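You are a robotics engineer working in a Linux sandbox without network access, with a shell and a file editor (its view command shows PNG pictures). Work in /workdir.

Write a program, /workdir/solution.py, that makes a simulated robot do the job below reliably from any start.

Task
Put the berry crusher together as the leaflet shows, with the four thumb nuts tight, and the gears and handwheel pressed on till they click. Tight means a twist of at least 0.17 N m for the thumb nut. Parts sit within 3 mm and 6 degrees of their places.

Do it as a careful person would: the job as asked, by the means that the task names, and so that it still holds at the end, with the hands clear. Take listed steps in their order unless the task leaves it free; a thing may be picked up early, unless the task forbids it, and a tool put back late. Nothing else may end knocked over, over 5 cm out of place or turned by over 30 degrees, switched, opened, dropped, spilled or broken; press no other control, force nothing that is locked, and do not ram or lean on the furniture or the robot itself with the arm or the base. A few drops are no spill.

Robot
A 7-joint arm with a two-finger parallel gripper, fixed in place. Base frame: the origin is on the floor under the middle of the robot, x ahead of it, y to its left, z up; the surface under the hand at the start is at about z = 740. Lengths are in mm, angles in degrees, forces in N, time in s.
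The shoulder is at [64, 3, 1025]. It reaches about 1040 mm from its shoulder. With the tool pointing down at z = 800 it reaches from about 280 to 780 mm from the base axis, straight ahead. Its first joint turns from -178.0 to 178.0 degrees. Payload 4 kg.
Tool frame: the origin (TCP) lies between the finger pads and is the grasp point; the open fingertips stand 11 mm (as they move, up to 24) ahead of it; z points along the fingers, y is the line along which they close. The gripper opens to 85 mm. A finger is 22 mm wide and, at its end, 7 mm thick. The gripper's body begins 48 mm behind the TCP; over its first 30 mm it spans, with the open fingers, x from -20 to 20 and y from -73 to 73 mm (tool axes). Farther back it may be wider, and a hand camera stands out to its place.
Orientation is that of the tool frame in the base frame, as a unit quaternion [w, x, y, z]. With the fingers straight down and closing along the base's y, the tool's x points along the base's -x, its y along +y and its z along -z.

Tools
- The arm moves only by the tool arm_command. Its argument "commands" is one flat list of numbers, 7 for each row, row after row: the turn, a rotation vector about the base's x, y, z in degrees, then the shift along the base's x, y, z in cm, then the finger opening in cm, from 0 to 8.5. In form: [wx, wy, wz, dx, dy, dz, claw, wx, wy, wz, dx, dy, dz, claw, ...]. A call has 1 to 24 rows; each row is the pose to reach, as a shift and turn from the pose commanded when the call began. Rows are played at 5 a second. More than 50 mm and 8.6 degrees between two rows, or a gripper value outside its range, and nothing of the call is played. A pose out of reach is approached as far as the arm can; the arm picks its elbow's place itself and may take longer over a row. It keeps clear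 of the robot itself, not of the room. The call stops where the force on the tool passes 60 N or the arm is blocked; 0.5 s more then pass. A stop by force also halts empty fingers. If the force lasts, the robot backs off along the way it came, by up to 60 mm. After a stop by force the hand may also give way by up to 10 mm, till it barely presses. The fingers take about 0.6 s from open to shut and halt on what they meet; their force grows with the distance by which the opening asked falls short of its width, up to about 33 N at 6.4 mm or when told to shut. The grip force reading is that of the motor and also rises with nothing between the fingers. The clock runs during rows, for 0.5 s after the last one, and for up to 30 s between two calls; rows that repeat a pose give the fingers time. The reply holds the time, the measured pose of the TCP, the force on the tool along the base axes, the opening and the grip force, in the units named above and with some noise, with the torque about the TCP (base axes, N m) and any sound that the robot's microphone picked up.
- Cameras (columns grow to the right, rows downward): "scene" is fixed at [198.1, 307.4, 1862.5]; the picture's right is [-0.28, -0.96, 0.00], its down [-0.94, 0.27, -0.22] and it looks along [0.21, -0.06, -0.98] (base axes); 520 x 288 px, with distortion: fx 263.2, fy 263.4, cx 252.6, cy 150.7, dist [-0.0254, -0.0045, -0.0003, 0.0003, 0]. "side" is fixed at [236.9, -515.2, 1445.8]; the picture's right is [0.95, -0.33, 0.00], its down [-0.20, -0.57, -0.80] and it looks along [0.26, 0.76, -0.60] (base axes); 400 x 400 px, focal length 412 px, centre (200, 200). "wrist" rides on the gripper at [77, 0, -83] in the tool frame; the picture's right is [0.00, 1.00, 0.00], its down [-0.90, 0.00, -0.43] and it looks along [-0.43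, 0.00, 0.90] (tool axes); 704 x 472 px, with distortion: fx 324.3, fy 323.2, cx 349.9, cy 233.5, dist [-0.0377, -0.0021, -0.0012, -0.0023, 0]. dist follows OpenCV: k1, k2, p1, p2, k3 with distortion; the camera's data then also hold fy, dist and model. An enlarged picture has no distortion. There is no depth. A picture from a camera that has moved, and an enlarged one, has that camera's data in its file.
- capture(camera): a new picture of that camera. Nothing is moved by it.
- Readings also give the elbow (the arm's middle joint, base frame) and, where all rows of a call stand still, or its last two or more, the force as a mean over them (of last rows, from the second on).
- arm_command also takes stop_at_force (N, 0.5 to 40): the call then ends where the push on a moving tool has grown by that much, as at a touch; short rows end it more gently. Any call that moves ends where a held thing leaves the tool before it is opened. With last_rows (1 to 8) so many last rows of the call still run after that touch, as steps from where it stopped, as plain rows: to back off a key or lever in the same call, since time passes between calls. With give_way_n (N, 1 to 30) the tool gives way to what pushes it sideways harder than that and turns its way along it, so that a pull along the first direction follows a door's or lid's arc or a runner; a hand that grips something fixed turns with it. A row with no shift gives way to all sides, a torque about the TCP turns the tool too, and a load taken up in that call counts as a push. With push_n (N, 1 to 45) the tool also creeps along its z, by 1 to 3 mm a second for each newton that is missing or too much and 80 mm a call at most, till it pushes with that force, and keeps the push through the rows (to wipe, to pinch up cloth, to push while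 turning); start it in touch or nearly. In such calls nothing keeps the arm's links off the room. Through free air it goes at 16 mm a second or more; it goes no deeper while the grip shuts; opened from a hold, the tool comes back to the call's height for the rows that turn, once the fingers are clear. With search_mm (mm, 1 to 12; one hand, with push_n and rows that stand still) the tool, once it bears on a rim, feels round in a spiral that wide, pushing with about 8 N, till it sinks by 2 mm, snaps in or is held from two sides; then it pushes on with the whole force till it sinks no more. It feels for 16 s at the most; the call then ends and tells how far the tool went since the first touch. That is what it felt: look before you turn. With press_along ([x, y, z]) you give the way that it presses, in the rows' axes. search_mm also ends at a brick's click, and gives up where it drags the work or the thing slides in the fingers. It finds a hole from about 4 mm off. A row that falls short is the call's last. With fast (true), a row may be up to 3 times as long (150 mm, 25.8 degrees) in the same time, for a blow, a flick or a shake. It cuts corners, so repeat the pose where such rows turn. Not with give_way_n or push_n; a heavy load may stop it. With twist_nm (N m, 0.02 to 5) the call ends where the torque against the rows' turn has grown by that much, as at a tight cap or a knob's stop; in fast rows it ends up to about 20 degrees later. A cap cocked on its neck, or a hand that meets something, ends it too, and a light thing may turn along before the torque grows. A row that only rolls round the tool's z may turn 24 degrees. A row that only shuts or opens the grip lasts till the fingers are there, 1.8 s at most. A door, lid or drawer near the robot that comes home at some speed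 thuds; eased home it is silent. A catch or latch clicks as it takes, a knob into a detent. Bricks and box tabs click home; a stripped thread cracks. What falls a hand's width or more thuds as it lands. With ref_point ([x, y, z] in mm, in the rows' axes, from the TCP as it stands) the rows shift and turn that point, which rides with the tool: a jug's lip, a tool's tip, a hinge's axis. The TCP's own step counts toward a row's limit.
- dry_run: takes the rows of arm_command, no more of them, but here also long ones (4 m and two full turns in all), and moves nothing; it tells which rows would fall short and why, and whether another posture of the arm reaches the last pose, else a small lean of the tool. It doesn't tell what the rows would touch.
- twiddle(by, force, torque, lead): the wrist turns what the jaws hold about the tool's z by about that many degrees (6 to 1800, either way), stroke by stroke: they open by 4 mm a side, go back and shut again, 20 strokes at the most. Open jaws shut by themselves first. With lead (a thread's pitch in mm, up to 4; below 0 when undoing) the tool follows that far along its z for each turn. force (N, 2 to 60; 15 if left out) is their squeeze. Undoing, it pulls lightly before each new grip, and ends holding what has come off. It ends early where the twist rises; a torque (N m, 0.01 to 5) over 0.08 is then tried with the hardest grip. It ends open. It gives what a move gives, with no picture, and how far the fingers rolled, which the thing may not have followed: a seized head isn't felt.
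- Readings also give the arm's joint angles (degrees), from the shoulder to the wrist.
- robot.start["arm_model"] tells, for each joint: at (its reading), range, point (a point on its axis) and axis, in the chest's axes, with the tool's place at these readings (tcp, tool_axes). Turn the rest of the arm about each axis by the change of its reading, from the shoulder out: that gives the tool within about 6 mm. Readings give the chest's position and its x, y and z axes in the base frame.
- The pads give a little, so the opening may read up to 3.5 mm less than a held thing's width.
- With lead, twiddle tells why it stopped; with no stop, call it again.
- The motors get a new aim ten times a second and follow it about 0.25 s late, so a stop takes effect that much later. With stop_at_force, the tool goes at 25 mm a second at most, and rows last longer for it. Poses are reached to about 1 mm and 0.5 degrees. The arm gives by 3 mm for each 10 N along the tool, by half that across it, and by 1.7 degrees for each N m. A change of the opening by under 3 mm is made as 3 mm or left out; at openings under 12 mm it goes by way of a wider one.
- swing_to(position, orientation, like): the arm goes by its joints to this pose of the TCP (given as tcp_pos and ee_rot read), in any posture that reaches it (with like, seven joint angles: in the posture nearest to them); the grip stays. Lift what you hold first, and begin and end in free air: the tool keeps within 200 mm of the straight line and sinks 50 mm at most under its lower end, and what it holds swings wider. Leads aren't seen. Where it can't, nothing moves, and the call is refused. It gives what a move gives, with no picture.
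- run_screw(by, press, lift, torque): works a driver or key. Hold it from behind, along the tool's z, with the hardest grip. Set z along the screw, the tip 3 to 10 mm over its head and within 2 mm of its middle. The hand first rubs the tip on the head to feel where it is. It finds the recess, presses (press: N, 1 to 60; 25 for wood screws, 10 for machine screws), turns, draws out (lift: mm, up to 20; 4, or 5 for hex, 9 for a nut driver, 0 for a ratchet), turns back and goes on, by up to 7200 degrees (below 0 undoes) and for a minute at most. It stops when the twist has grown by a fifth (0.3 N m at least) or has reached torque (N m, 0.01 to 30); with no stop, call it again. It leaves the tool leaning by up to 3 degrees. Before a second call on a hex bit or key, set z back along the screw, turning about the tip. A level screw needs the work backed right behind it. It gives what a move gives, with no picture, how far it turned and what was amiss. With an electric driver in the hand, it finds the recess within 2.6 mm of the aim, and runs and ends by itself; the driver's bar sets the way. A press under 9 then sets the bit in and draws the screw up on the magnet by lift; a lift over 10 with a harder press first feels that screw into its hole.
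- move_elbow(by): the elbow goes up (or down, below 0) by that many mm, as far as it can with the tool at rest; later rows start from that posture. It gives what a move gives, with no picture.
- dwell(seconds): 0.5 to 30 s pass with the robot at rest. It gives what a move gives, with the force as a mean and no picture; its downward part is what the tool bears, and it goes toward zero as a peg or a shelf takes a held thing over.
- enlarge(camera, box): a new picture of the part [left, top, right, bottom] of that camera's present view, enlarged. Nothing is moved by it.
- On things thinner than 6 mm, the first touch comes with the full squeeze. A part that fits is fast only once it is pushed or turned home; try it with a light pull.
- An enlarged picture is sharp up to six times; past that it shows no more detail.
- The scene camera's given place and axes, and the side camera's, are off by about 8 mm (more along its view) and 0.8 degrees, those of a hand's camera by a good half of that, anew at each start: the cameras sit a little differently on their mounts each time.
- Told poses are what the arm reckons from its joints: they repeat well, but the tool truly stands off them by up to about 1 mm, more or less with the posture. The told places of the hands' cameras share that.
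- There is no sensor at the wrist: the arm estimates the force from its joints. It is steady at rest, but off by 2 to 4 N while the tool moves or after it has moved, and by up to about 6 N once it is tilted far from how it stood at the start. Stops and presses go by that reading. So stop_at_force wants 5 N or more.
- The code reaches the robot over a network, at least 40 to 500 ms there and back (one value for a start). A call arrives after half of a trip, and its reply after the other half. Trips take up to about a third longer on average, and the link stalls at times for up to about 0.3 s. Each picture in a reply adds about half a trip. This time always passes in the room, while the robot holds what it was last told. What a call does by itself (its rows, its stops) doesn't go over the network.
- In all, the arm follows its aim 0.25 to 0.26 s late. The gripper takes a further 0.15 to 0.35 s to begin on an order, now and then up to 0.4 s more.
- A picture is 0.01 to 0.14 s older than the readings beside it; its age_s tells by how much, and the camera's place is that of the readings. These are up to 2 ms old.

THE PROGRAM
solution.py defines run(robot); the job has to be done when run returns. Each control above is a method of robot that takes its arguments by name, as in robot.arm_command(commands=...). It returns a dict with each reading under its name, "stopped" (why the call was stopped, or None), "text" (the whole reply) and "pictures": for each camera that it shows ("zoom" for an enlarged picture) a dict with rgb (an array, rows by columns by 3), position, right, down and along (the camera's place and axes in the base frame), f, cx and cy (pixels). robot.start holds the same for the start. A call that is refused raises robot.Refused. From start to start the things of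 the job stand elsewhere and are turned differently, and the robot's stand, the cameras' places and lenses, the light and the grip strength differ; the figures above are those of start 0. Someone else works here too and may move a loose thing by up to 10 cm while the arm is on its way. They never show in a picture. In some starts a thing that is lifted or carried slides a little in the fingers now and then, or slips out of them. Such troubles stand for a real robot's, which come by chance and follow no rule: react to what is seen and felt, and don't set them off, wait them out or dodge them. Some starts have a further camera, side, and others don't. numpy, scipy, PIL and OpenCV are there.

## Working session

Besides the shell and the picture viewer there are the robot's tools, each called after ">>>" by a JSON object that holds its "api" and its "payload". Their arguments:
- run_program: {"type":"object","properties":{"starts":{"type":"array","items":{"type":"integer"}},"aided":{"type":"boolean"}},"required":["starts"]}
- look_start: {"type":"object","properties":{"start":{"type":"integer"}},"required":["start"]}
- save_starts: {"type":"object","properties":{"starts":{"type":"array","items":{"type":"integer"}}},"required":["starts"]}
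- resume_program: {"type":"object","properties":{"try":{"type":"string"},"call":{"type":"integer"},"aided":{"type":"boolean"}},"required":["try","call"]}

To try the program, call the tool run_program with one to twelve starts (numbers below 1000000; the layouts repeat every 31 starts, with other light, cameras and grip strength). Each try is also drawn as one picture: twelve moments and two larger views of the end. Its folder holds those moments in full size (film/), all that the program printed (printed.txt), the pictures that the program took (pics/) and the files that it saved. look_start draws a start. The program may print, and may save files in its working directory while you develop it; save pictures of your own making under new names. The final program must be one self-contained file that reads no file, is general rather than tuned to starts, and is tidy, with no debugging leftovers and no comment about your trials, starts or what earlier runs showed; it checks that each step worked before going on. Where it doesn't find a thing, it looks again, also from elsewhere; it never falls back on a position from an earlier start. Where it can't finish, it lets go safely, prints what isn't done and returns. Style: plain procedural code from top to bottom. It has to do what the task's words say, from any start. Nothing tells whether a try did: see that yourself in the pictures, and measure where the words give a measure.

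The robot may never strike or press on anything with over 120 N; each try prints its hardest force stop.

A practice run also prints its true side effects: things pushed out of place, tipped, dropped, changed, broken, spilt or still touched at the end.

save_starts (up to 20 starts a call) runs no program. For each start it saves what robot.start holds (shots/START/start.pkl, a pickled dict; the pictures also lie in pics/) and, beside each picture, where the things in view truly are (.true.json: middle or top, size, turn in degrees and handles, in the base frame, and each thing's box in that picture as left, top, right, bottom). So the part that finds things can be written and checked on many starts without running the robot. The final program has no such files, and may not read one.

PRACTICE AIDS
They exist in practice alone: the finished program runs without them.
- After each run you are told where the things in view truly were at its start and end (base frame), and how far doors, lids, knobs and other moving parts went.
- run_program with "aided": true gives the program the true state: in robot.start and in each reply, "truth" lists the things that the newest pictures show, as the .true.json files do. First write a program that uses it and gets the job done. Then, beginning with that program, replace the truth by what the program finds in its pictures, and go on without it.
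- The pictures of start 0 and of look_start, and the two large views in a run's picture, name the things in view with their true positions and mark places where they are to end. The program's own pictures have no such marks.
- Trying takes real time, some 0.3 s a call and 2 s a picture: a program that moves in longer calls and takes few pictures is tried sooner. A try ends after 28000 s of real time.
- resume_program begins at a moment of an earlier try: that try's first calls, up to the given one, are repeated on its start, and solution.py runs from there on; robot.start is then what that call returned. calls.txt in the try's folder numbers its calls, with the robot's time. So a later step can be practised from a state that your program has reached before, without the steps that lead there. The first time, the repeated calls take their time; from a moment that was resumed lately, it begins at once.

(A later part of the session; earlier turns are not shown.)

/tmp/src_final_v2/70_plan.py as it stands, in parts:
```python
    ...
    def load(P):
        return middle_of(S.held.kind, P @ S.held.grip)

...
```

```bash
cd /workdir && cat src/50_motion.py src/75_handle.py
```

```text
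# ---------------------------------------------------------------- moving the arm

class Trouble(Exception):
    """A step did not go as it should."""


class Hopeless(Exception):
    """The job cannot be finished."""


def take_readings(reply):
    if 'tcp_pos' in reply:
        w, x, y, z = reply['ee_rot']
        S.tool = pose(reply['tcp_pos'], Rotation.from_quat([x, y, z, w]).as_matrix())
        S.force, S.moment = np.array(reply['contact_force'], float), np.array(reply['moment'], float)
        S.width = reply['width']
        S.joints = np.array(reply['joint angles'], float)
    if any(line.startswith('heard') and ('snap' in line or 'click' in line) for line in reply['text'].splitlines()):
        S.fastened = True
    return reply


def read_arm(start):
    arm = start['arm_model']
    shoulder, elbow, wrist = (np.array(arm['point'][i]) for i in (1, 3, 5))
    S.shoulder = np.array(start['chest position']) + (*arm['point'][0][:2], shoulder[2])
    S.upper_arm, S.forearm, S.hand = norm(elbow - shoulder), norm(wrist - elbow), norm(arm['tcp'] - wrist)


def posture(T):
    """Joint angles for a tool pose with the elbow up, and the reach (mm) that is left to spare."""
    wrist = T[:3, 3] - S.hand * T[:3, 2] - S.shoulder
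    a, b, d = S.upper_arm, S.forearm, norm(wrist)
    lift = np.degrees(np.arccos(np.clip((a * a + d * d - b * b) / (2 * a * d), -1, 1)))
    bend = np.degrees(np.arccos(np.clip((d * d - a * a - b * b) / (2 * a * b), -1, 1)))
    swing, lean = heading(wrist), angle_between(wrist, Z) - lift
    M = (rotation(Z * swing) @ rotation(Y * (lean + bend))).T @ T[:3, :3] @ rotation(Z * 180)
    roll, pitch = -heading(M[:, 2]), angle_between(M[:, 2], Z)
    if abs(roll) > 90 and pitch < 40:
        roll, pitch = wrap(roll + 180), -pitch
    spin = -heading((rotation(Y * -pitch) @ rotation(Z * roll) @ M)[:, 0])
    return np.array([swing, lean, 0, bend, roll, pitch, spin]), a + b - d


def strain(T):
    """Zero for a comfortable pose, growing toward the arm's limits; infinite beyond them."""
    q, spare = posture(T)
    if spare < 6 or q[3] > 141 or abs(q[4]) > 135 or abs(q[5]) > 113 or abs(q[6]) > 168 or abs(q[0]) > 168:
        return np.inf
    return float(np.sum(np.maximum([(35 - spare) / 15, (q[3] - 132) / 8, (q[5] - 100) / 12, (abs(q[6]) - 145) / 20,
                                    (20 - q[5]) / 20 * min(1, abs(q[4]) / 20)], 0)))


def hand_pose(place, roll, lean=(0, 0)):
    """A tool pose by its roll (0: camera outward) and its lean (outward, to the left) from straight down."""
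    bearing = heading(np.asarray(place) - S.shoulder)
    return pose(place, rotation(Z * bearing) @ rotation((lean[1], -lean[0], 0)) @ rotation(Z * roll) @ rotation(X * 180))


def tool_pose(q):
    """The tool's pose in a posture with the elbow up."""
    swing, lean, _, bend, roll, pitch, spin = q
    upper, fore = (rotation(Z * swing) @ rotation(Y * angle) for angle in (lean, lean + bend))
    axes = fore @ rotation(Z * -roll) @ rotation(Y * pitch) @ rotation(Z * (180 - spin))
    return pose(S.shoulder + S.upper_arm * upper[:, 2] + S.forearm * fore[:, 2] + S.hand * axes[:, 2], axes)


def line(start, end, step=45.0, angle=8.0):
    """Poses along the straight way from one tool pose to another."""
    offset, spin = end[:3, 3] - start[:3, 3], rotation_vector(end[:3, :3] @ start[:3, :3].T)
    count = int(max(1, np.ceil(norm(offset) / step), np.ceil(norm(spin) / angle)))
    return [pose(start[:3, 3] + offset * t, rotation(spin * t) @ start[:3, :3]) for t in np.arange(1, count + 1) / count]


def raised(T, by):
    return shift(z=by) @ T


def play(poses, **options):
    """Run through tool poses at the present opening; gives the last reply."""
    for first in range(0, len(poses), 20):
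        chunk = poses[first:first + 20]
        rows = [[*rotation_vector(T[:3, :3] @ S.aim[:3, :3].T), *(T[:3, 3] - S.aim[:3, 3]) / 10, S.opening / 10]
                for T in chunk]
        reply = take_readings(S.robot.arm_command(commands=np.round(rows, 4).ravel().tolist(), **options))
        cut_short = reply['stopped'] or 'out of reach' in reply['text']
        S.aim = S.tool if cut_short else chunk[-1]
        if cut_short:
            break
    return reply


def go(*targets, step=45.0):
    """Straight moves through free air; a hand that ends a little off is given time, then led on from where it is."""
    poses = [S.aim]
    for T in targets:
        poses += line(poses[-1], T, step)
    goal, reply = poses[-1], play(poses[1:] + poses[-1:])
    for afresh in (False, True, False):
        if not reply['stopped'] and norm(S.force) < 20 and 3 < norm(S.tool[:3, 3] - goal[:3, 3]) < 40:
            log('   resync', afresh, S.tool[:3, 3] - goal[:3, 3], S.force)
            S.aim = S.tool if afresh else S.aim
            reply = play(line(S.aim, goal, step) + [goal] * 2)
    if reply['stopped'] or norm(S.tool[:3, 3] - goal[:3, 3]) > 10:
        raise Trouble(f"the hand did not get through ({reply['stopped'] or 'out of reach'})")


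def set_opening(opening):
    S.opening = float(np.clip(opening, 0, 85))
    return play([S.aim] * 3)


def within_reach(T):
    """The pose itself, or the nearest one toward the shoulder that the arm can take."""
    for _ in range(60):
        if posture(T)[1] >= 12:
            break
        T = pose(-5 * direction(heading(T[:3, 3] - S.shoulder))) @ T
    return T


def lifted(T, level):
    """The pose raised to a level, with the hand leaning back as far as the wrist needs."""
    for _ in range(4 if level > T[2, 3] else 0):
        q = posture(within_reach(raised(T, level - T[2, 3])))[0]
        q[5] = min(q[5], 111)
        T = tool_pose(q)
    return T


def arc(start, end, least=1):
    """Poses on the way that the joints take, which keeps all of them within their ranges."""
    a, b = posture(start)[0], posture(end)[0]
    if abs(wrap(a[4] - S.joints[4])) > 110:
        a[4:] = wrap(a[4] + 180), -a[5], a[6] + 180
    near = S.joints[6] + (S.joints[4] - a[4]) * np.cos(np.radians(a[5]))
    a[6] = near + wrap(a[6] - near)
    count = max(least, int(norm((b - a) * (2, 2, 0, 1.5, 1, 1, 1)) / 7) + 1)
    return [tool_pose(a + (b - a) * t) for t in np.arange(1, count + 1) / count]


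def swing(T):
    """Go to a pose in free air in the posture with the elbow up."""
    x, y, z, w = Rotation.from_matrix(T[:3, :3]).as_quat().tolist()
    take_readings(S.robot.swing_to(position=T[:3, 3].tolist(), orientation=[w, x, y, z], like=posture(T)[0].tolist()))
    S.aim = S.tool


def unwind():
    """Raise the hand and swing back to the usual posture, where the elbow has drifted aside or the wrist has turned over.

    A load is swung only where the wrist need not be turned over to hold it so.
    """
    drifted, turned_over = abs(wrap(S.joints[2])) > 68, S.joints[5] < 10
    if turned_over and posture(S.tool)[0][5] > 25 if S.held else drifted or turned_over:
        above = hand_pose(S.shoulder * (1, 1, 0) + 480 * direction(heading(S.aim[:3, 3] - S.shoulder)) + (S.bench + 380) * Z, 0)
        play(line(S.aim, lifted(S.aim, S.bench + 330)))
        if S.tool[2, 3] < S.bench + 280:
            play(line(S.aim, pose(above[:3, 3], S.aim[:3, :3])))
        log('   UNWIND', S.joints, S.tool[2, 3] - S.bench)
        with suppress(S.robot.Refused):
            swing(above)


def creep(T, way, run, tolerance):
    """Come to a pose along a way in short steps, aiming off sideways as far as the arm's friction asks.

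    Gives that offset.
    """
    offset = np.zeros(3)
    for _ in range(4):
        for left in np.linspace(run, 0, 4):
            P = pose(-way * left) @ T
            go(pose(offset) @ P)
            error = P[:3, 3] - S.tool[:3, 3]
            error -= way * (error @ way)
            if left:
                offset = (offset + 0.6 * error * (left < run)).clip(-2, 2)
        if norm(error) < tolerance:
            break
        offset = (offset + 0.6 * error).clip(-2, 2)
    return offset


# ---------------------------------------------------------------- taking and carrying

FIRM_GRIP = (0.4, 0.3, 0.4, 0.4, 0.5, 0.4)


def refit(thing, views, span, enough=PRESENT):
    """Fit a thing at rest to new views, within span mm of where it was; gives the share of its edges that the last one meets."""
    model, cover = thing.kind.model, cover_for(thing.T, thing)
    if len(visible_edges(views[-1], model, thing.T, cover).index) < 20:
        return 1.0
    motions = rest_motions(thing.kind, thing.T)
    spin = min(period_of(thing.kind, thing.T) / 2, 80 * span / abs(model.points).max(), 2 * span)
    T = coarse_fit(views[-1:], model, raised(thing.T, thing.level - thing.T[2, 3]), motions, (span, span, spin)[:len(motions)], cover)[0]
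    motions = np.vstack([twists(T, (T[2, :3],)), rest_motions(thing.kind, T)])
    slack = (0.3, 9, 9, 9)[:len(motions)]
    T, met = fine_fit(views[-1:], model, T, motions, cover, slack=slack)
    if met > enough and len(views) > 1:
        T = fine_fit(views, model, raised(T, thing.level - T[2, 3]), motions, cover, (0.7, 0.5, 0.35), slack)[0]
    log('  refit', T[:3, 3] - thing.T[:3, 3], wrap(heading(T[:3, 0]) - heading(thing.T[:3, 0])), 'z', T[2, 3] - thing.level, 'met', met)
    show(views[-1], [(model, T)], cover)
    if met > enough:
        thing.T = T
    return met


def pad_pose(tool):
    return tool @ shift(z=fingertip(S.width) - 8)


def holding():
    return S.held is not None and S.width > max(S.held.width - 5, 1.2) and S.opening == 0


def other_grips(view, model, cover, spins):
    """Fits of the held part as it lay before, slid down, or pushed round by about these spins; each with the lead that it needs."""
    pads, before = pad_pose(view.tool), view.tool @ S.held.anchors[-1]
    motions = twists(pads, (X, Y, Z), (X, Y, Z))
    for anchor in S.held.anchors[:-1][:3]:
        yield *fine_fit([view], model, view.tool @ anchor, motions, cover, slack=FIRM_GRIP), 0.03
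    down = unit(-pads[2, :3] * (1, 0, 1))
    fallen = coarse_fit([view], model, pose(pads[:3, :3] @ down * 6) @ before, twists(pads, (down,)), (6,), cover)[0]
    yield *fine_fit([view], model, fallen, motions, cover, slack=(1, 0.3, 1, 0.4, 1.5, 0.4)), 0.05
    for spin in spins:
        pushed = displaced(before, motions[4:5], [spin])
        for spans in ((8, 10, 7), (1.5, 2, 2)):
            pushed = coarse_fit([view], model, pushed, motions[[0, 2, 4]], spans, cover)[0]
        yield *fine_fit([view], model, pushed, motions, cover, slack=(2, 0.3, 2, 0.4, 3, 0.4)), 0.12


def watch_grip(view, touched=False):
    """Measure how the held part lies in the fingers. Only edges that showed before can tell that it has moved."""
    thing, pads = S.held, pad_pose(view.tool)
    if not holding():
        raise Trouble(f'the {thing.kind.name} is not in the fingers')
    model, before = thing.kind.model, view.tool @ thing.anchors[-1]
    cover, motions = cover_for(before), twists(pads, (X, Y, Z), (X, Y, Z))
    T, met = fine_fit([view], model, before, motions, cover, slack=FIRM_GRIP)
    if thing.shown:
        known = SimpleNamespace(**{**vars(model), 'weights': model.weights * np.mean(thing.shown, 0) ** 2})
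        kept, met = fine_fit([view], known, before, motions, cover, (0.5, 0.35), FIRM_GRIP)
        spins = (0, -12, 12, -25, 25) * bool(touched or met < 0.5) + (-38, 38, -51, 51) * bool(met < 0.3)
        rivals = [(rival_met - lead, rival_met, rival) for rival, rival_met, lead in other_grips(view, known, cover, spins)
                  if rival_met - lead > met and advantage(view, known, rival, kept, cover) > 0.3]
        if rivals:
            log('    moved', met, [r[1] for r in rivals])
            _, met, T = max(rivals, key=lambda entry: entry[0])
            thing.anchors.append(inverse(view.tool) @ T)
    D = inverse(pads) @ T @ inverse(before) @ pads; log('  grip', D[:3, 3].round(1), rotation_vector(D).round(1), met)
    show(view, [(model, T)], cover)
    edges = matched_edges(view, model, T, 0.35, cover)
    if edges and len(edges.index) >= 20:
        if met < 0.3:
            raise Trouble(f'the {thing.kind.name} is not in the fingers as it should be')
        thing.shown.append(np.mean(thing.shown, 0) if thing.shown else np.zeros(len(model.points)))
        thing.shown[-1][edges.index] = edges.met
    thing.T, thing.grip = T, inverse(view.tool) @ T


def frame_seen(view):
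    """The frame's pose as this view shows it, free of what the arm's posture adds."""
    cover = [plane for thing in S.things[1:] if thing.seated or thing is S.held
             for plane in placed_planes(thing.kind.model.walls, thing.T)]
    motions = twists(raised(S.frame, 90), (X, Y, Z), (Z,))
    F, met = fine_fit([view], S.kinds['frame'].model, S.frame, motions, cover, slack=(1, 1, 1, 0.2))
    log('  frame', (inverse(S.frame) @ F)[:3, 3], heading(F[:3, 0]) - heading(S.frame[:3, 0]), met)
    show(view, [(S.kinds['frame'].model, F)], cover)
    return F if met > 0.3 else S.frame


def take(option):
    """Go to a loose thing, look at it on the way down and grip it."""
    thing, planned = option.thing, option.thing.T
    views = []

    def target():
        turns = period_of(thing.kind, planned) > 90
        return (thing.T if turns else pose(thing.T[:3, 3], planned[:3, :3])) @ option.pick

    def check(span):
        views.append(look())
        sure, least = (0.5, 0.22) if thing.stray else (PRESENT, PRESENT)
        if refit(thing, views, span, sure) < least:
            forget(thing)
            raise Trouble(f'the {thing.kind.name} is not where it was')

    travel(target() @ shift(z=-70), opening=option.opening)
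    check(8)
    go(target() @ shift(z=-32))
    check(2)
    if advance(target(), step=6)['stopped']:
        S.shunned.append(target())
        forget(thing)
        raise Trouble(f'the fingers met something on their way to the {thing.kind.name}')
    check(2)
    set_opening(0)
    log('  closed', S.width, 'off', (inverse(S.tool) @ target())[:3, 3])
    drift = inverse(pad_pose(S.tool)) @ pad_pose(target())
    squared = shift(drift[0, 3], 0, drift[2, 3]) @ turn(Y, rotation_vector(drift)[1])
    thing.grip = pad_pose(np.eye(4)) @ squared @ inverse(pad_pose(target() @ inverse(option.pick) @ option.G)) @ thing.T
    thing.anchors, thing.shown, thing.home = [thing.grip], [], thing.T
    thing.width, thing.side, S.held = option.width, option.side, thing
    watch_grip(look())


def advance(aim, force=8, step=3):
    """Go on to a pose till something is touched."""
    return play(line(S.aim, aim, step) + [aim], stop_at_force=force)


def let_go(opening, back=45):
    thing = S.held
    thing.T = S.tool @ thing.grip
    set_opening(opening)
    S.held = None
    reply = play(line(S.aim, S.aim @ shift(z=-back), 15) + [S.aim @ shift(z=-back)])
    if reply['stopped']:
        forget(thing)
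        raise Trouble(f'the hand caught on its way back from the {thing.kind.name}')
    return thing


def set_down(place):
    """Put the held part on the bench. One that tips from there onto its base has to be found anew."""
    travel(raised(place, 20) @ inverse(S.held.grip))
    with suppress(Trouble):
        watch_grip(look())
        go(raised(place, 10) @ inverse(S.held.grip))
    advance(raised(place, -1.5) @ inverse(S.held.grip))
    thing = let_go(S.held.width + 14)
    thing.T, thing.level = place, place[2, 3]
    if 0.3 < place[2, 2] < 0.99 or refit(thing, [look()], 6) < PRESENT:
        forget(thing)


def shove(thing):
    """Push a thing that cannot be gripped where it lies toward a free place; it then has to be found anew."""
    opening = min(norm(thing.kind.model.high - thing.kind.model.low) / 4, 30)
    plan = plan_shove(thing, opening)
    log('SHOVE', thing.kind.name, plan and (apply(inverse(S.frame), plan[0][:3, 3]), S.frame[:3, :3].T @ plan[1]))
    if plan is None:
        forget(thing)
        raise Trouble(f'the {thing.kind.name} cannot be reached')
    start, move = plan
    travel(raised(start, 90), opening=opening)
    if not advance(start, step=6)['stopped']:
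        advance(pose(move) @ start, 14, 5)
    thing.T = pose((S.tool - start)[:3, 3] * (1, 1, 0)) @ thing.T
    forget(thing)
    back = pose(-5 * unit(move)) @ S.aim
    go(back, raised(back, 90), step=15)


def put_away():
    """Set the held part down at a free place."""
    thing = S.held
    thing.T = S.tool @ thing.grip
    places = [(place, price + rank) for rank, spot in enumerate(free_spots(thing)) for place, price in free_places(thing, spot, thing.side)]
    if thing.home[2, 3] < S.bench + thing.kind.rest + 3:
        places.append((thing.home, 12))
    tools = [raised(place, 8) @ inverse(thing.grip) for place, _ in places]
    prices = [price + strain(T) + leaving_price(T, thing.width + 14, thing) for T, (_, price) in zip(tools, places)]
    if min(prices, default=np.inf) == np.inf:
        raise Trouble(f'there is no room to put the {thing.kind.name} down')
    set_down(places[int(np.argmin(prices))][0])
```

```bash
cd /workdir && python3 - <<'E'
import glob,json,cv2,numpy as np
fs=sorted(glob.glob('runs/030_start27/pics/*.json'))
idx=[i for i,f in enumerate(fs) if 'zoom' in f]
i0=idx[0]
print(json.load(open(fs[i0-1])).keys())
ims=[]
for f in fs[i0-6:i0+3]:
    d=json.load(open(f)); print(f,np.round(d['position']),np.round(d['along'],2))
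    im=cv2.imread(f[:-4]+'png'); im=cv2.resize(im,(528,354)); cv2.putText(im,f[-14:],(5,20),0,0.6,(0,255,255),2); ims.append(im)
cv2.imwrite('/tmp/m27.png',np.vstack([np.hstack(ims[k:k+3]) for k in (0,3,6)]))
E
cat src/70_plan.py | sed -n 1,215p
```

```text
dict_keys(['position', 'right', 'down', 'along', 'f', 'cx', 'cy', 'fy', 'dist', 'model', 'age_s'])
runs/030_start27/pics/399_wrist.json [604. 409. 988.] [-0.39 -0.39 -0.84]
runs/030_start27/pics/403_wrist.json [649.   4. 921.] [-0.43  0.   -0.9 ]
runs/030_start27/pics/405_wrist.json [649.   4. 883.] [-0.43  0.   -0.9 ]
runs/030_start27/pics/407_wrist.json [649.   4. 851.] [-0.43  0.   -0.9 ]
runs/030_start27/pics/409_wrist.json [649.   4. 851.] [-0.43  0.   -0.9 ]
runs/030_start27/pics/414_wrist.json [ 535.  532. 1016.] [-0.31 -0.31 -0.9 ]
runs/030_start27/pics/418_zoom.json [ 354.  503. 1082.] [ 0.55 -0.18 -0.82]
runs/030_start27/pics/421_zoom.json [ 512.  517. 1104.] [-0.24 -0.28 -0.93]
runs/030_start27/pics/423_zoom.json [ 528.  358. 1082.] [-0.26  0.52 -0.82]
# ---------------------------------------------------------------- choosing grasps

def grasp(point, bearing, tilt, floor, width, cost=0.0, tipping=0.0, past=None):
    """A tool pose in a part's own axes, with the pads on a point and their lowest corner on the level floor.

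    The fingers close square to the bearing and tilt about that line; past sets how far that corner lies beyond the point.
    They come in the pose pick and hold in the pose G, which differ where their closing tips the part.
    """
    sin, cos = np.sin(np.radians(tilt)), np.cos(np.radians(tilt))
    drop = point[2] - floor
    tip = np.array([0, 0, (drop - 11 * abs(sin)) / cos])
    if past is not None:
        tip = np.array([np.sign(tilt) * (past * cos + drop * abs(sin) - 11), 0, drop * cos - past * abs(sin)])
    G, pick = (pose(point) @ turn(Z, bearing) @ turn(X, lean) @ turn(Y, tilt) @ turn(X, 180) @ pose(tip - fingertip(width) * Z)
               for lean in (0, tipping))
    return SimpleNamespace(G=G, pick=pick, width=width, tilt=tilt, side=-Z, cost=cost + abs(tilt) / 25 + abs(tipping) / 6)


def wall_grasps(half_x, half_y, top):
    """Grasps on the four thin walls of an open box."""
    grasps = []
    for side, across, along in ((0, half_y, half_x), (180, half_y, half_x), (90, half_x, half_y), (270, half_x, half_y)):
        for offset, flip, tipping in product((0, -0.3, 0.3, -0.6, 0.6), (1, -1), (0, 8, 16, 24)):
            point = apply(turn(Z, side), (offset * along, across, top - 6))
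            grasps += [grasp(point, side + 90 - 90 * flip, tilt, top - 19, 3, 8 * abs(offset), -flip * tipping)
                       for tilt in (0, -8, 8, -16, 16, -25, 25, -35, 35) + (-45, 45, -55, 55) * (offset == 0)]
    return grasps


def grasps_for(name):
    tilts = (0, -8, 8, -16, 16, -24, 24, -32, 32, -40, 40)
    if name == 'pan':
        return wall_grasps(51.4, 68.4, 40)
    if name == 'hopper':
        return wall_grasps(71, 65, 88)
    if name == 'bearing':
        return [grasp((0, 0, 15), b, t, floor, width, floor / 4 - 1)
                for b, width in ((90, 20.8), (270, 20.8), (0, 36), (180, 36)) for t in tilts for floor in (4, 7.5)]
    if name == 'bar':
        return [grasp((0, y, 10), b, t, floor, 19.6, floor / 4 - 0.75 + abs(y) / 7)
                for b in (90, 270) for t in tilts for floor in (3, 7) for y in (0, -12, 12, -30, 30, -48, 48)]
    if name == 'guard':
        return [grasp((0, 0, 35), b, t, 25, 5.8, abs(t) / 10 + abs(tipping), tipping=tipping)
                for b in (0, 180) for t in tilts for tipping in (0, -5, 5, -10, 10)]
    if name == 'nut':
        return [grasp((0, 0, 13), b, t, floor, 25.1, floor / 4 - 1) for b in range(0, 360, 15) for t in tilts[:9] for floor in (4, 7)]
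    if 'roller' in name:
        return [grasp((6, 0, 0), b, t, floor, 39, abs(t) / 12 + (floor + 10) / 3, tipping) for b in (0, 180) for t in tilts
                for floor, tipping in ((-10, 0), (-8, -12), (-8, 12), (-5, -22), (-5, 22))]
    floor, width = (7.5, 23.4) if name == 'wheel' else (12.8, 24)
    grasps = [grasp((0, 0, 18), b, t, floor, width, past=100 / abs(t) - 0.4 if t else None)
              for b in range(0, 360, 15) for t in (0, -22, 22, -30, 30, -38, 38, -46, 46)]
    points = S.kinds[name].model.points
    handle = points[points[:, 2] > 25]
    return [g for g in grasps if gap(hand_model(width + 16), apply(inverse(g.G), handle)) > 8]


def wheel_grasps():
    """Grasps on the wheel's handle and rim. They set it down as it lay, or so tilted that it tips onto its back."""
    _, on_rim, on_handle = SIDES['wheel']
    holds = [(shift(36, 0, 29 + rise / 5) @ turn(Z, about) @ turn(Y, rise - 90) @ shift(max(0, rise - 30) / 5), 6, 17.8, on_handle, abs(about) / 20)
             for rise in (10, 17, 24, 32, 40, 48) for about in range(-30, 31, 10) if abs(about) <= 54 - rise]
    holds += [(turn(Z, about) @ shift(45.2, 0, 6.7) @ turn(Y, -90) @ turn(Z, 90), 16, 13.4, on_rim, 1) for about in range(45, 316, 15)]
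    grasps = [grasp((36, 0, 38), b, t, 24, 17.8, 2) for b in range(0, 360, 20) for t in (0, -15, 15, -30, 30, -40, 40, -50, 50, -58, 58)]
    for (H, depth, width, side, cost), flip in product(holds, (0, 180)):
        G, rise = H @ turn(Z, flip) @ shift(z=depth - fingertip(width)), angle_between(H[:3, 2], -Z) - 90
        ways = [(rotation(unit(np.cross(H[:3, 2], Z)) * tilt) @ -Z, tilt / 15) for tilt in (rise + 32, rise + 40, rise + 48) if tilt < 59]
        grasps += [SimpleNamespace(G=G, pick=G, width=width, tilt=90, side=down, cost=cost + price) for down, price in ways + [(side, 0)]]
    return grasps


def fallen_hopper_grasps():
    """Grasps on the hopper's tabs and throat. They set it down on a narrow side."""
    grasps = []
    for spin, flip in product((0, 180), repeat=2):
        on_side, on_rim = turn(Y, 90) @ turn(Z, spin), turn(X, 180) @ turn(Z, spin)
        holds = [(on_side, -Z, grasp((1.5, 0, 70), 90 + flip, tilt, 59, 3)) for tilt in (0, -15, 15, -30, 30)]
        holds += [(on_rim, -np.sign(tilt) * direction(flip), grasp((0, 35, -6), flip, tilt, -19, 3)) for tilt in (-45, 45, -55, 55)]
        for M, down, g in holds:
            g.G = g.pick = inverse(M) @ g.G
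            g.side = SIDES['hopper'][1] * (np.sign(down @ M[:3, 0]), 1, 1)
            grasps.append(g)
    return grasps


def pinch_grasps(thing):
    """Grasps for a part on any of its sides. Each names the side on which it can set the part down."""
    kind, side = thing.kind, lying_side(thing.kind, thing.T)
    if kind.name == 'wheel':
        return wheel_grasps()
    if kind.name == 'hopper':
        return fallen_hopper_grasps()
    M, grasps = rest_pose(kind, side), []
    for (axis, width, point), half in product(pinches_across(kind, side), (90, -90)):
        bearing, point = heading(M[:3, :3] @ axis) + half, apply(M, point)
        cost = norm(point[:2]) / 20
        ways = [(-Z, grasp(point, bearing, tilt, max(point[2] - 8, 1.5) + more, width, cost + more / 4, tipping))
                for tilt, tipping, more in product((0, -20, 20, -40, 40, -54, 54), (0, -8, 8, -16, 16), (0, 3, 6))]
        for tilt in (-45, 45, -35, 35, -55, 55):
            down, (cos, sin, _) = -np.sign(tilt) * direction(bearing), direction(abs(tilt))
            depth = ((apply(M, kind.model.corners) - point) @ down).max()
            ways.append((down, grasp(point, bearing, tilt, max(point[2] - 11 * sin - 4, 1.5), width,
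                                     cost + abs(abs(tilt) - 45) / 10 - abs(tilt) / 25, past=max(22 * cos - depth + 1.5, 11 * cos - 4))))
        for down, g in ways:
            g.G, g.pick, g.side = inverse(M) @ g.G, inverse(M) @ g.pick, (down @ M[:3, :3]).round(6)
            if gap(hand_model(width + 6), apply(inverse(g.G), kind.model.points)) > 1:
                grasps.append(g)
    return grasps


def hand_model(opening):
    key = round(opening)
    if key not in S.hands:
        S.hands[key] = make_model(hand_solids(key), step=4)
    return S.hands[key]


def gap(model, points):
    """About the least distance from the points to a model, if under 30 mm; below zero inside it."""
    points = points[((points > model.low - 30) & (points < model.high + 30)).all(1)]
    return min([30.0] + [(points @ n.T - d).max(1).min() for n, d in model.walls if len(points)])


def clearance(model, T, but=None):
    """How far a model in this pose stays from the known things."""
    least = 30.0
    for thing in S.things:
        if thing is not but and thing is not S.held:
            M, other = inverse(thing.T) @ T, thing.kind.model
            corners = apply(M, box(*np.column_stack([model.low, model.high]).ravel()).reshape(-1, 3))
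            if (corners.min(0) < other.high + 30).all() and (corners.max(0) > other.low - 30).all():
                least = min(least, gap(other, apply(M, model.points)), gap(model, apply(inverse(M), other.points)))
    return least


def bench_room(T, opening):
    """The room that the hand's body has to spare over the bench; none if the fingertips would touch."""
    corners = hand_model(opening).corners
    heights = apply(T, corners)[:, 2] - S.bench
    return heights[corners[:, 2] < -20].min() - 8 if heights.min() > 1 else 0.0


def crowding(T, opening, but=None):
    """The price of the hand's nearness to things in a pose; infinite where it would touch."""
    room = bench_room(T, opening)
    if room > 1:
        room = min(room, clearance(hand_model(opening), T, but))
    return 3 * max(0, 1 - room / 6) ** 2 if room > 1 else np.inf


def pick_options(things, grasps):
    """Ways to take one of these things, each with its opening and its price, the cheapest first."""
    queue = []
    for thing, g in product(things, grasps):
        T = thing.T @ g.pick
        cost = g.cost + max(strain(T), strain(T @ shift(z=-70)), strain(raised(T, 50)))
        cost += 4 * sum(norm((T - other)[:3, 3]) < 15 and norm(rotation_vector(T @ inverse(other))) < 12 for other in S.shunned)
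        if cost < np.inf and angle_between(T[:3, 2], -Z) < 61:
            queue.append((cost, len(queue), SimpleNamespace(**vars(g), thing=thing, opening=None)))
    heapq.heapify(queue)
    while queue:
        cost, order, option = heapq.heappop(queue)
        if option.opening:
            yield cost, option
            continue
        T = option.thing.T @ option.pick
        middle = middle_of(option.thing.kind, option.thing.T)[None]
        cost += 1.5 * hidden(cover_for(T, option.thing), middle, (T @ S.mount)[:3, 3])[0]
        for rank, extra in enumerate((20, 13, 9) if option.width < 10 else (16, 10, 6)):
            opening = option.width + extra
            price = crowding(T, opening, option.thing) + 0.4 * rank
            if price < np.inf and all(crowding(T @ shift(z=-back), opening, option.thing) < np.inf for back in (20, 45, 70)):
                heapq.heappush(queue, (cost + price, order + rank / 3, SimpleNamespace(**{**vars(option), 'opening': opening})))
                if price < 0.4 * rank + 0.4:
                    break


def leaving_price(T, opening, thing):
    """The price of opening the hand in a pose and drawing it back; infinite where that cannot be done."""
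    price = crowding(T, opening, thing) if strain(T @ shift(z=-30)) < np.inf else np.inf
    clear = price < np.inf and all(crowding(T @ shift(z=-back), opening, thing) < np.inf for back in (20, 45))
    return price if clear else np.inf


def best_plan(options, places_for, back=50 * Z, spare=14):
    """The cheapest pair of a pick and a place to let go; places_for(option) lists part poses with their prices."""
    best, least = None, 25.0
    for cost, option in options:
        if cost > least - 1.5:
            break
        places = [(price + max(strain(place @ option.G), strain(pose(back) @ place @ option.G)), place)
                  for place, price in places_for(option)]
        for price, place in sorted(places, key=lambda entry: entry[0]):
            if cost + price < least:
                T = place @ option.G
                total = cost + price + leaving_price(T, release_opening(option, spare), option.thing)
                if total < least and crowding(pose(back) @ T, option.width, option.thing) < np.inf:
                    best, least = (option, place), total
    return best


def free_spots(thing):
    """A few points on the bench, well within reach and far from other things; the best first."""
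    others = [footprint(other.kind, other.T) for other in S.things if other is not thing]
    enough, ranked, spots = 60 + abs(thing.kind.model.corners[:, :2]).max(), [], []
    for x, y in product(range(-450, 451, 20), repeat=2):
        spot = apply(S.frame, (x, y, 0))[:2]
        radius, inward = norm(spot - S.shoulder[:2]), cv2.pointPolygonTest(S.used_bench, spot.tolist(), True)
        if 380 < radius < 640 and inward > 15:
            room = min(enough, inward + 50, *(-cv2.pointPolygonTest(other, spot.tolist(), True) for other in others))
            ranked.append((abs(radius - 520) / 8 + norm(spot - thing.T[:2, 3]) / 10 - room, spot))
    for _, spot in sorted(ranked, key=lambda entry: entry[0]):
        if len(spots) < 6 and all(norm(spot - other) > 70 for other in spots):
            spots.append(spot)
    return spots
```

View /tmp/m27.png

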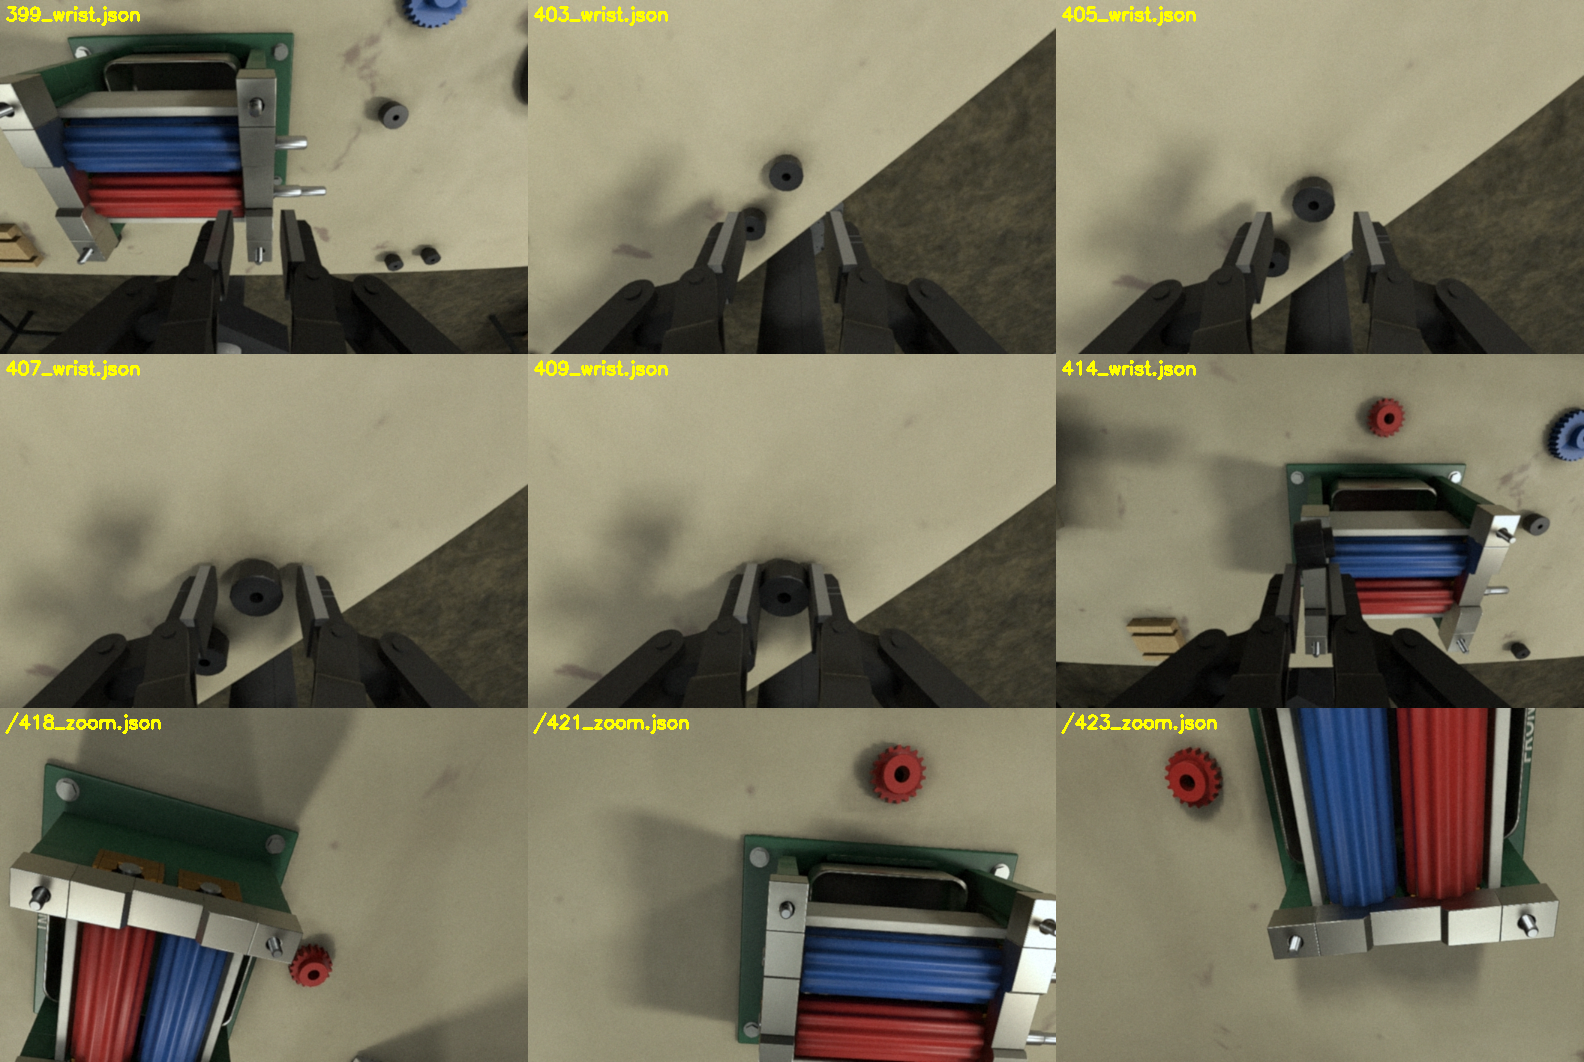

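```bash
cd /workdir && tail -3 runs/030_start26/calls.txt && cat > solution.py <<'E'
import numpy as np
def run(robot):
    def tell(reply):
        for t in reply.get('truth') or []:
            print({k: v for k, v in t.items() if k in ('name', 'middle', 'turn', 'top')} if isinstance(t, dict) else t)
    print(robot.start.get('tcp_pos'))
    w = robot.start['width'] / 10
    robot.arm_command(commands=[0,0,0,0,0,3,w, 0,0,0,0,0,6,w])
    tell(robot.capture(camera='wrist'))
    robot.arm_command(commands=sum([[0,0,0,0,4*k,0,w] for k in range(1,9)], []))
    print('--')
    tell(robot.capture(camera='scene'))
E
```

```text
784 2204.5 s arm_command
785 2204.7 s capture
786 2206.4 s arm_command
```

>>> {"api": "resume_program", "payload": {"try": "030_start26", "call": 786, "aided": true}}

```text
start 26: the program ran to its end; ended at 2211 s after 4 calls; force stops 0; side effects: none; picture: runs/031_start26/film.png
truly, at the start (base frame, mm): juice pan middle [619.0, -545.0, 760.0], turned 18.0 degrees; bronze bearing middle [462.0, -308.0, 753.0], turned 123.0 degrees; bronze bearing middle [428.0, -142.0, 753.0], turned 5.0 degrees; bronze bearing middle [280.0, -313.0, 753.0], turned -146.0 degrees; bronze bearing middle [486.0, -69.0, 753.0], turned -128.0 degrees; splash guard middle [569.0, -134.0, 764.0], turned -169.0 degrees; clamp bar middle [355.0, -355.0, 751.0], turned -32.0 degrees; splash guard middle [578.0, -179.0, 764.0], turned -169.0 degrees; clamp bar middle [158.0, -377.0, 751.0], turned -52.0 degrees; red roller middle [97.0, -553.0, 759.0], turned -28.0 degrees; blue roller middle [137.0, -658.0, 759.0], turned -46.0 degrees; hopper middle [790.0, -249.0, 784.0], turned 71.0 degrees; thumb nut middle [-13.0, -553.0, 750.0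], turned 37.0 degrees; thumb nut middle [274.0, -593.0, 750.0], turned 161.0 degrees; thumb nut middle [276.0, -423.0, 750.0], turned 65.0 degrees; thumb nut middle [25.0, -502.0, 750.0], turned 27.0 degrees
truly, at the end (base frame, mm): 
[326.4, -525.9, 1070.0]
--
```

```bash
cd /workdir && cp /tmp/final_v2.py solution.py && md5sum solution.py
```

```text
9b3c394daad88b7cd95ec065e094030d  solution.py
```

View /workdir/runs/031_start26/film.png

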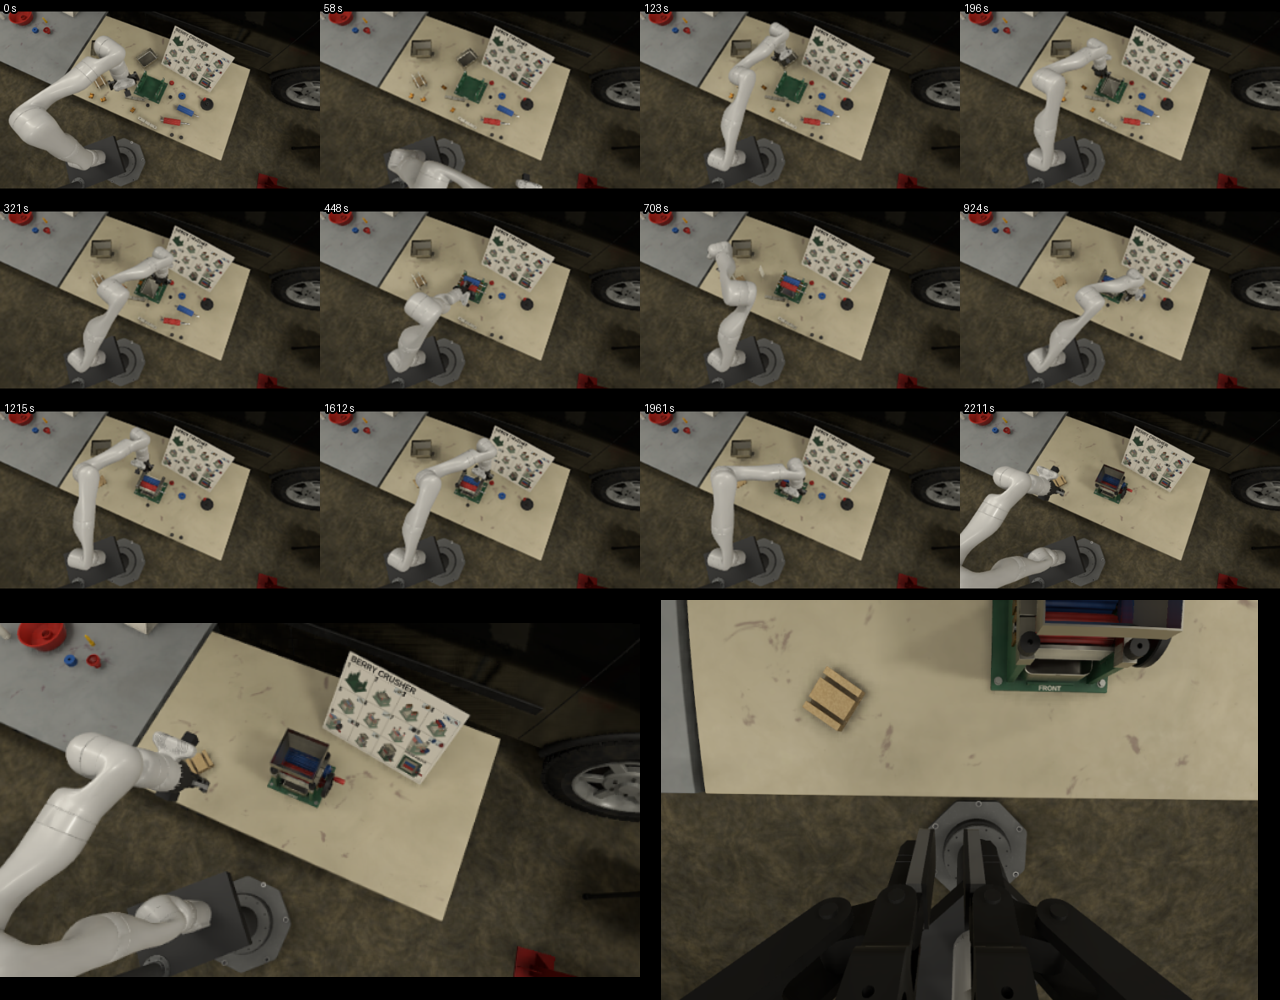

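```bash
cd /workdir && ls runs/031_start26 runs/031_start26/pics && cat runs/031_start26/printed.txt && cat dev/eng.py && sed -n 1,60p src/60_find.py
```

```text
runs/031_start26:
calls.txt
film
film.png
pics
printed.txt
solution.py

runs/031_start26/pics:
851_wrist.json
851_wrist.png
853_scene.json
853_scene.png
[326.4, -525.9, 1070.0]
--
import glob,pickle,sys,json,time
for _f in sorted(glob.glob('/workdir/src/[0-8]*.py')): exec(compile(open(_f).read(),_f,'exec'))
np.set_printoptions(precision=2,suppress=True,linewidth=170)
CAL0=np.array([-0.45,0.03,-0.22,1.75,-0.08,-3.0])
def calT(c): return pose(c[3:],rotation(c[:3]))
def loadv(n,cal=None,run='005_start0'):
    p=pickle.load(open(f'/workdir/runs/{run}/{n}.pkl','rb')); v=make_view(p); v.name=n
    v.T=v.told@calT(CAL0 if cal is None else cal); v.tool=pose(p['tcp'],p['R'])
    v.cover=placed_planes([planes_of(s) for s in mirrored([box(-13,13,41,75,-70,13)],1)],v.tool)
    return v
def draw(view,items,s=1,cover=(),crop=False,gamma=0.75):
    im=(255*(view.rgb[:,:,::-1]/255.)**gamma).astype(np.uint8)
    im=cv2.resize(im,None,fx=s,fy=s,interpolation=cv2.INTER_CUBIC); allp=[]
    for m,T in items:
        e=visible_edges(view,m,T,cover)
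        for p,a in zip(e.pixels,e.along):
            p=(p+0.5)*s-0.5; allp.append(p)
            cv2.line(im,tuple(np.rint((p-a*1.5)*16).astype(int).tolist()),tuple(np.rint((p+a*1.5)*16).astype(int).tolist()),(255,0,255),1,cv2.LINE_AA,4)
    if crop and allp:
        a=np.maximum(np.min(allp,0)-20,0).astype(int); b=(np.max(allp,0)+20).astype(int); im=im[a[1]:b[1],a[0]:b[0]]
    return np.ascontiguousarray(im)
def stack(rows,name='/tmp/a.png'):
    def pad(i,h,w): return cv2.copyMakeBorder(i,0,h-i.shape[0],0,w-i.shape[1],0)
    R=[np.hstack([pad(i,max(j.shape[0] for j in r),i.shape[1]+4) for i in r]) for r in rows]
    cv2.imwrite(name,np.vstack([pad(i,i.shape[0]+4,max(j.shape[1] for j in R)) for i in R]))
def fitbox(im,w,h):
    s=min(w/im.shape[1],h/im.shape[0]); return cv2.resize(im,None,fx=s,fy=s,interpolation=cv2.INTER_AREA if s<1 else cv2.INTER_CUBIC)
def grid_of(ims,cols,w=420,h=300,name='/tmp/a.png'):
    ims=[fitbox(i,w,h) for i in ims]; stack([ims[i:i+cols] for i in range(0,len(ims),cols)],name)
def param_fit(build,P,free,views,T,step=2.0137,spreads=(1.5,1,1,.7,.5,.4,.3,.3),cal=False,perview=0.3,dofs=((X,Y),(Z,)),verbose=True):
    """fit shape parameters + pose (+ mount, + small per-view shifts)"""
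    P=dict(P); base={id(v):v.T.copy() for v in views}; off=np.zeros((len(views),6)); c=np.zeros(6)
    for sp in spreads:
        m=make_model(*build(**P),step=step); D=[]
        for k in free:
            m2=make_model(*build(**{**P,k:P[k]+1e-4}),step=step)
            if len(m2.points)!=len(m.points): m2=make_model(*build(**{**P,k:P[k]-1e-4}),step=step); D.append((m.points-m2.points)/1e-4)
            else: D.append((m2.points-m.points)/1e-4)
        mo=twists(T,*dofs); n0=len(free); n1=n0+len(mo); n2=n1+6; N=n2+6*len(views); H=np.zeros((N,N)); g=np.zeros(N); mets=[]
        for i,v in enumerate(views):
            e=visible_edges(v,m,T)
            if len(e.index)<3: continue
            wd=np.maximum(sp*e.scale,0.9); o,w=nearest_edges(edge_profiles(v,e,int(2.5*wd.max())+2),wd)
            mets.append(((w>0)&(abs(o)<1.3*wd)).mean())
            w=np.sqrt(w)/(1+(o/wd)**2)/np.maximum(0.25*e.scale,0.7)
            J=np.zeros((len(o),N))
            for k in range(n0): J[:,k]=((project(v,e.points+0.05*D[k][e.index]@T[:3,:3].T)-e.pixels)*e.normals).sum(1)/0.05
            J[:,n0:n1]=edge_rates(v,e,mo); cm=twists(v.T,(X,Y,Z),(X,Y,Z))[[3,4,5,0,1,2]]; Jc=-edge_rates(v,e,cm)
            if cal: J[:,n1:n2]=Jc
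            J[:,n2+6*i:n2+6*i+6]=Jc
            J*=w[:,None]; H+=J.T@J; g+=J.T@(o*w)
        pri=np.tile(1/(perview*np.array([.15,.15,.15,1,1,1]))**2,len(views))*4
        H[np.diag_indices(N)]+=np.r_[np.full(n2,0.05),pri]; g[n2:]-=pri*off.ravel()
        d=np.linalg.solve(H,g)
        for k,n in enumerate(free): P[n]+=float(np.clip(d[k],-sp*1.5,sp*1.5))
        T=displaced(T,mo,d[n0:n1]); c+=d[n1:n2]; off+=d[n2:].reshape(-1,6)
        for i,v in enumerate(views): v.T=base[id(v)]@calT(c)@calT(off[i])
    if verbose:
        print({k:round(P[k],2) for k in free}); print('pose',T[:3,3],round(heading(T[:3,0]),2),'met',np.array(mets),'cal',c,'off sd',off.std(0))
    return P,T,make_model(*build(**P),step=step),off
def rv(run,n):
    f=glob.glob((f'/workdir/runs/{run}v{n:03d}.pkl' if run.endswith('/') else f'/workdir/runs/{run}*/v{n:03d}.pkl'))[0]; d=pickle.load(open(f,'rb')); A=d['told']
    v=make_view(dict(rgb=cv2.imdecode(d['png'],1),position=A[:3,3],right=A[:3,0],down=A[:3,1],along=A[:3,2],f=d['focal'][0],fy=d['focal'][1],cx=d['centre'][0]+.5,cy=d['centre'][1]+.5,dist=d['dist']))
    v.T=d['T']; v.tool=d['tool']; v.width=d['width']; v.n=n
    v.cover=placed_planes([(a,b+1.2) for a,b in map(planes_of,finger_solids(d['width']))],v.tool)
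    return v
def offline(start=0):
    d=pickle.load(open(f'/workdir/shots/{start}/start.pkl','rb')); begin(SimpleNamespace(start=d)); return d
def log(*a): print(*a)
def show(*a): pass
def world(run,n):
    f=glob.glob(f'/workdir/runs/{run}*/v{n:03d}.pkl')[0]; d=pickle.load(open(f,'rb'))
    S.things=[SimpleNamespace(kind=S.kinds[a],T=T,seated=s,grip=g,stray=False,level=T[2,3]) for a,T,s,g in d['things']]; S.tint=d['tint']; S.width=d['width']; S.tool=d['tool']
    S.held=next((t for t in S.things if t.grip is not None),None); S.frame=S.things[0].T; S.bench=S.frame[2,3]
    return rv(run,n)
def load_ck(run,label):
    d=pickle.load(open(glob.glob(f'/workdir/runs/{run}*/ck_{label}.pkl')[0],'rb')); d.pop('N'); kinds=S.kinds
    vars(S).update(d); S.things=[SimpleNamespace(**{'stray':False,**t,'kind':kinds[t['kind']]}) for t in d['things']]; S.held=None; S.last_seen={}; S.steps=make_steps()[sum(t.seated for t in S.things)-1:]
def rss():
    import resource; return resource.getrusage(resource.RUSAGE_SELF).ru_maxrss//1024
def fc(T): M=inverse(S.frame)@T; return np.r_[M[:3,3],heading(M[:3,0])].round(1)
# ---------------------------------------------------------------- looking

def wrist_view(picture):
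    view = make_view(picture)
    view.T = view.told @ S.mount_error
    view.tool, view.width = S.tool, S.width
    view.cover = placed_planes([(n, d + 1.2) for n, d in map(planes_of, finger_solids(S.width))], S.tool)
    return view


def look():
    return wrist_view(S.robot.capture(camera='wrist')['pictures']['wrist'])


def look_closely():
    """The part of the wrist camera's view that lies beside the fingers, enlarged twice."""
    return wrist_view(S.robot.enlarge(camera='wrist', box=[176, 46, 528, 282])['pictures']['zoom'])


def viewpoint(target, distance, roll, lean=(0, 0)):
    """A tool pose from which the camera sees the target beside the fingers."""
    sight = rotation(Y * -13) @ Z * distance + S.mount[:3, 3]
    T = hand_pose(target, roll, lean)
    for _ in range(6):
        T = hand_pose(target - T[:3, :3] @ sight, roll, lean)
    return T


def colour_mask(view, colour):
    """Pixels of a plain colour, once the light's tint and strength are taken out."""
    r, g, b = np.moveaxis((view.tone + 3) / S.tint, -1, 0)
    beige = (abs(r / g - 1.09) < 0.06) & (abs(b / g - 0.8) < 0.05) & (g > 70)
    light = np.percentile(g[beige], 70) if beige.mean() > 0.02 else 150
    tests = {'green': lambda: (g > 1.22 * r) & (g > 1.08 * b) & (g > 16),
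             'red': lambda: (r > 1.7 * g) & (g < 1.45 * b) & (r > 0.3 * light),
             'blue': lambda: (b > 1.35 * r) & (b > 1.1 * g) & (b > 0.23 * light),
             'bronze': lambda: (r > 1.2 * g) & (r < 2.2 * g) & (g > 1.55 * b) & (r > 0.27 * light),
             'black': lambda: (g < 0.7 * light) & (b > 0.84 * g) & (r < 1.25 * g) & (g < 1.12 * r) & (b < 1.2 * r),
             'paper': lambda: (g > 0.8 * light) & (b > 0.85 * g) & (b < g) & (r < 1.15 * g),
             'beige': lambda: beige & (g > 0.6 * light)}
    return tests[colour]().astype(np.uint8)


def green_patch(view):
    """The middle of the largest green patch that could be the frame, or None."""
    mask = cv2.morphologyEx(colour_mask(view, 'green'), cv2.MORPH_CLOSE, np.ones((5, 5)))
    best = (3000, None)
    for contour in cv2.findContours(mask, cv2.RETR_EXTERNAL, cv2.CHAIN_APPROX_SIMPLE)[0]:
        outline = on_level(view, contour, S.bench + 30)[:, :2].astype(np.float32)
        middle, sides, _ = cv2.minAreaRect(outline)
        area = cv2.contourArea(outline)
        if area > best[0] and max(sides) < 400 and 250 < norm(middle - S.shoulder[:2]) < 900:
            best = (area, np.array([*middle, S.bench + 50]))
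    return best[1]


def flat_motions(T):
    return twists(T, (X, Y), (Z,))
```

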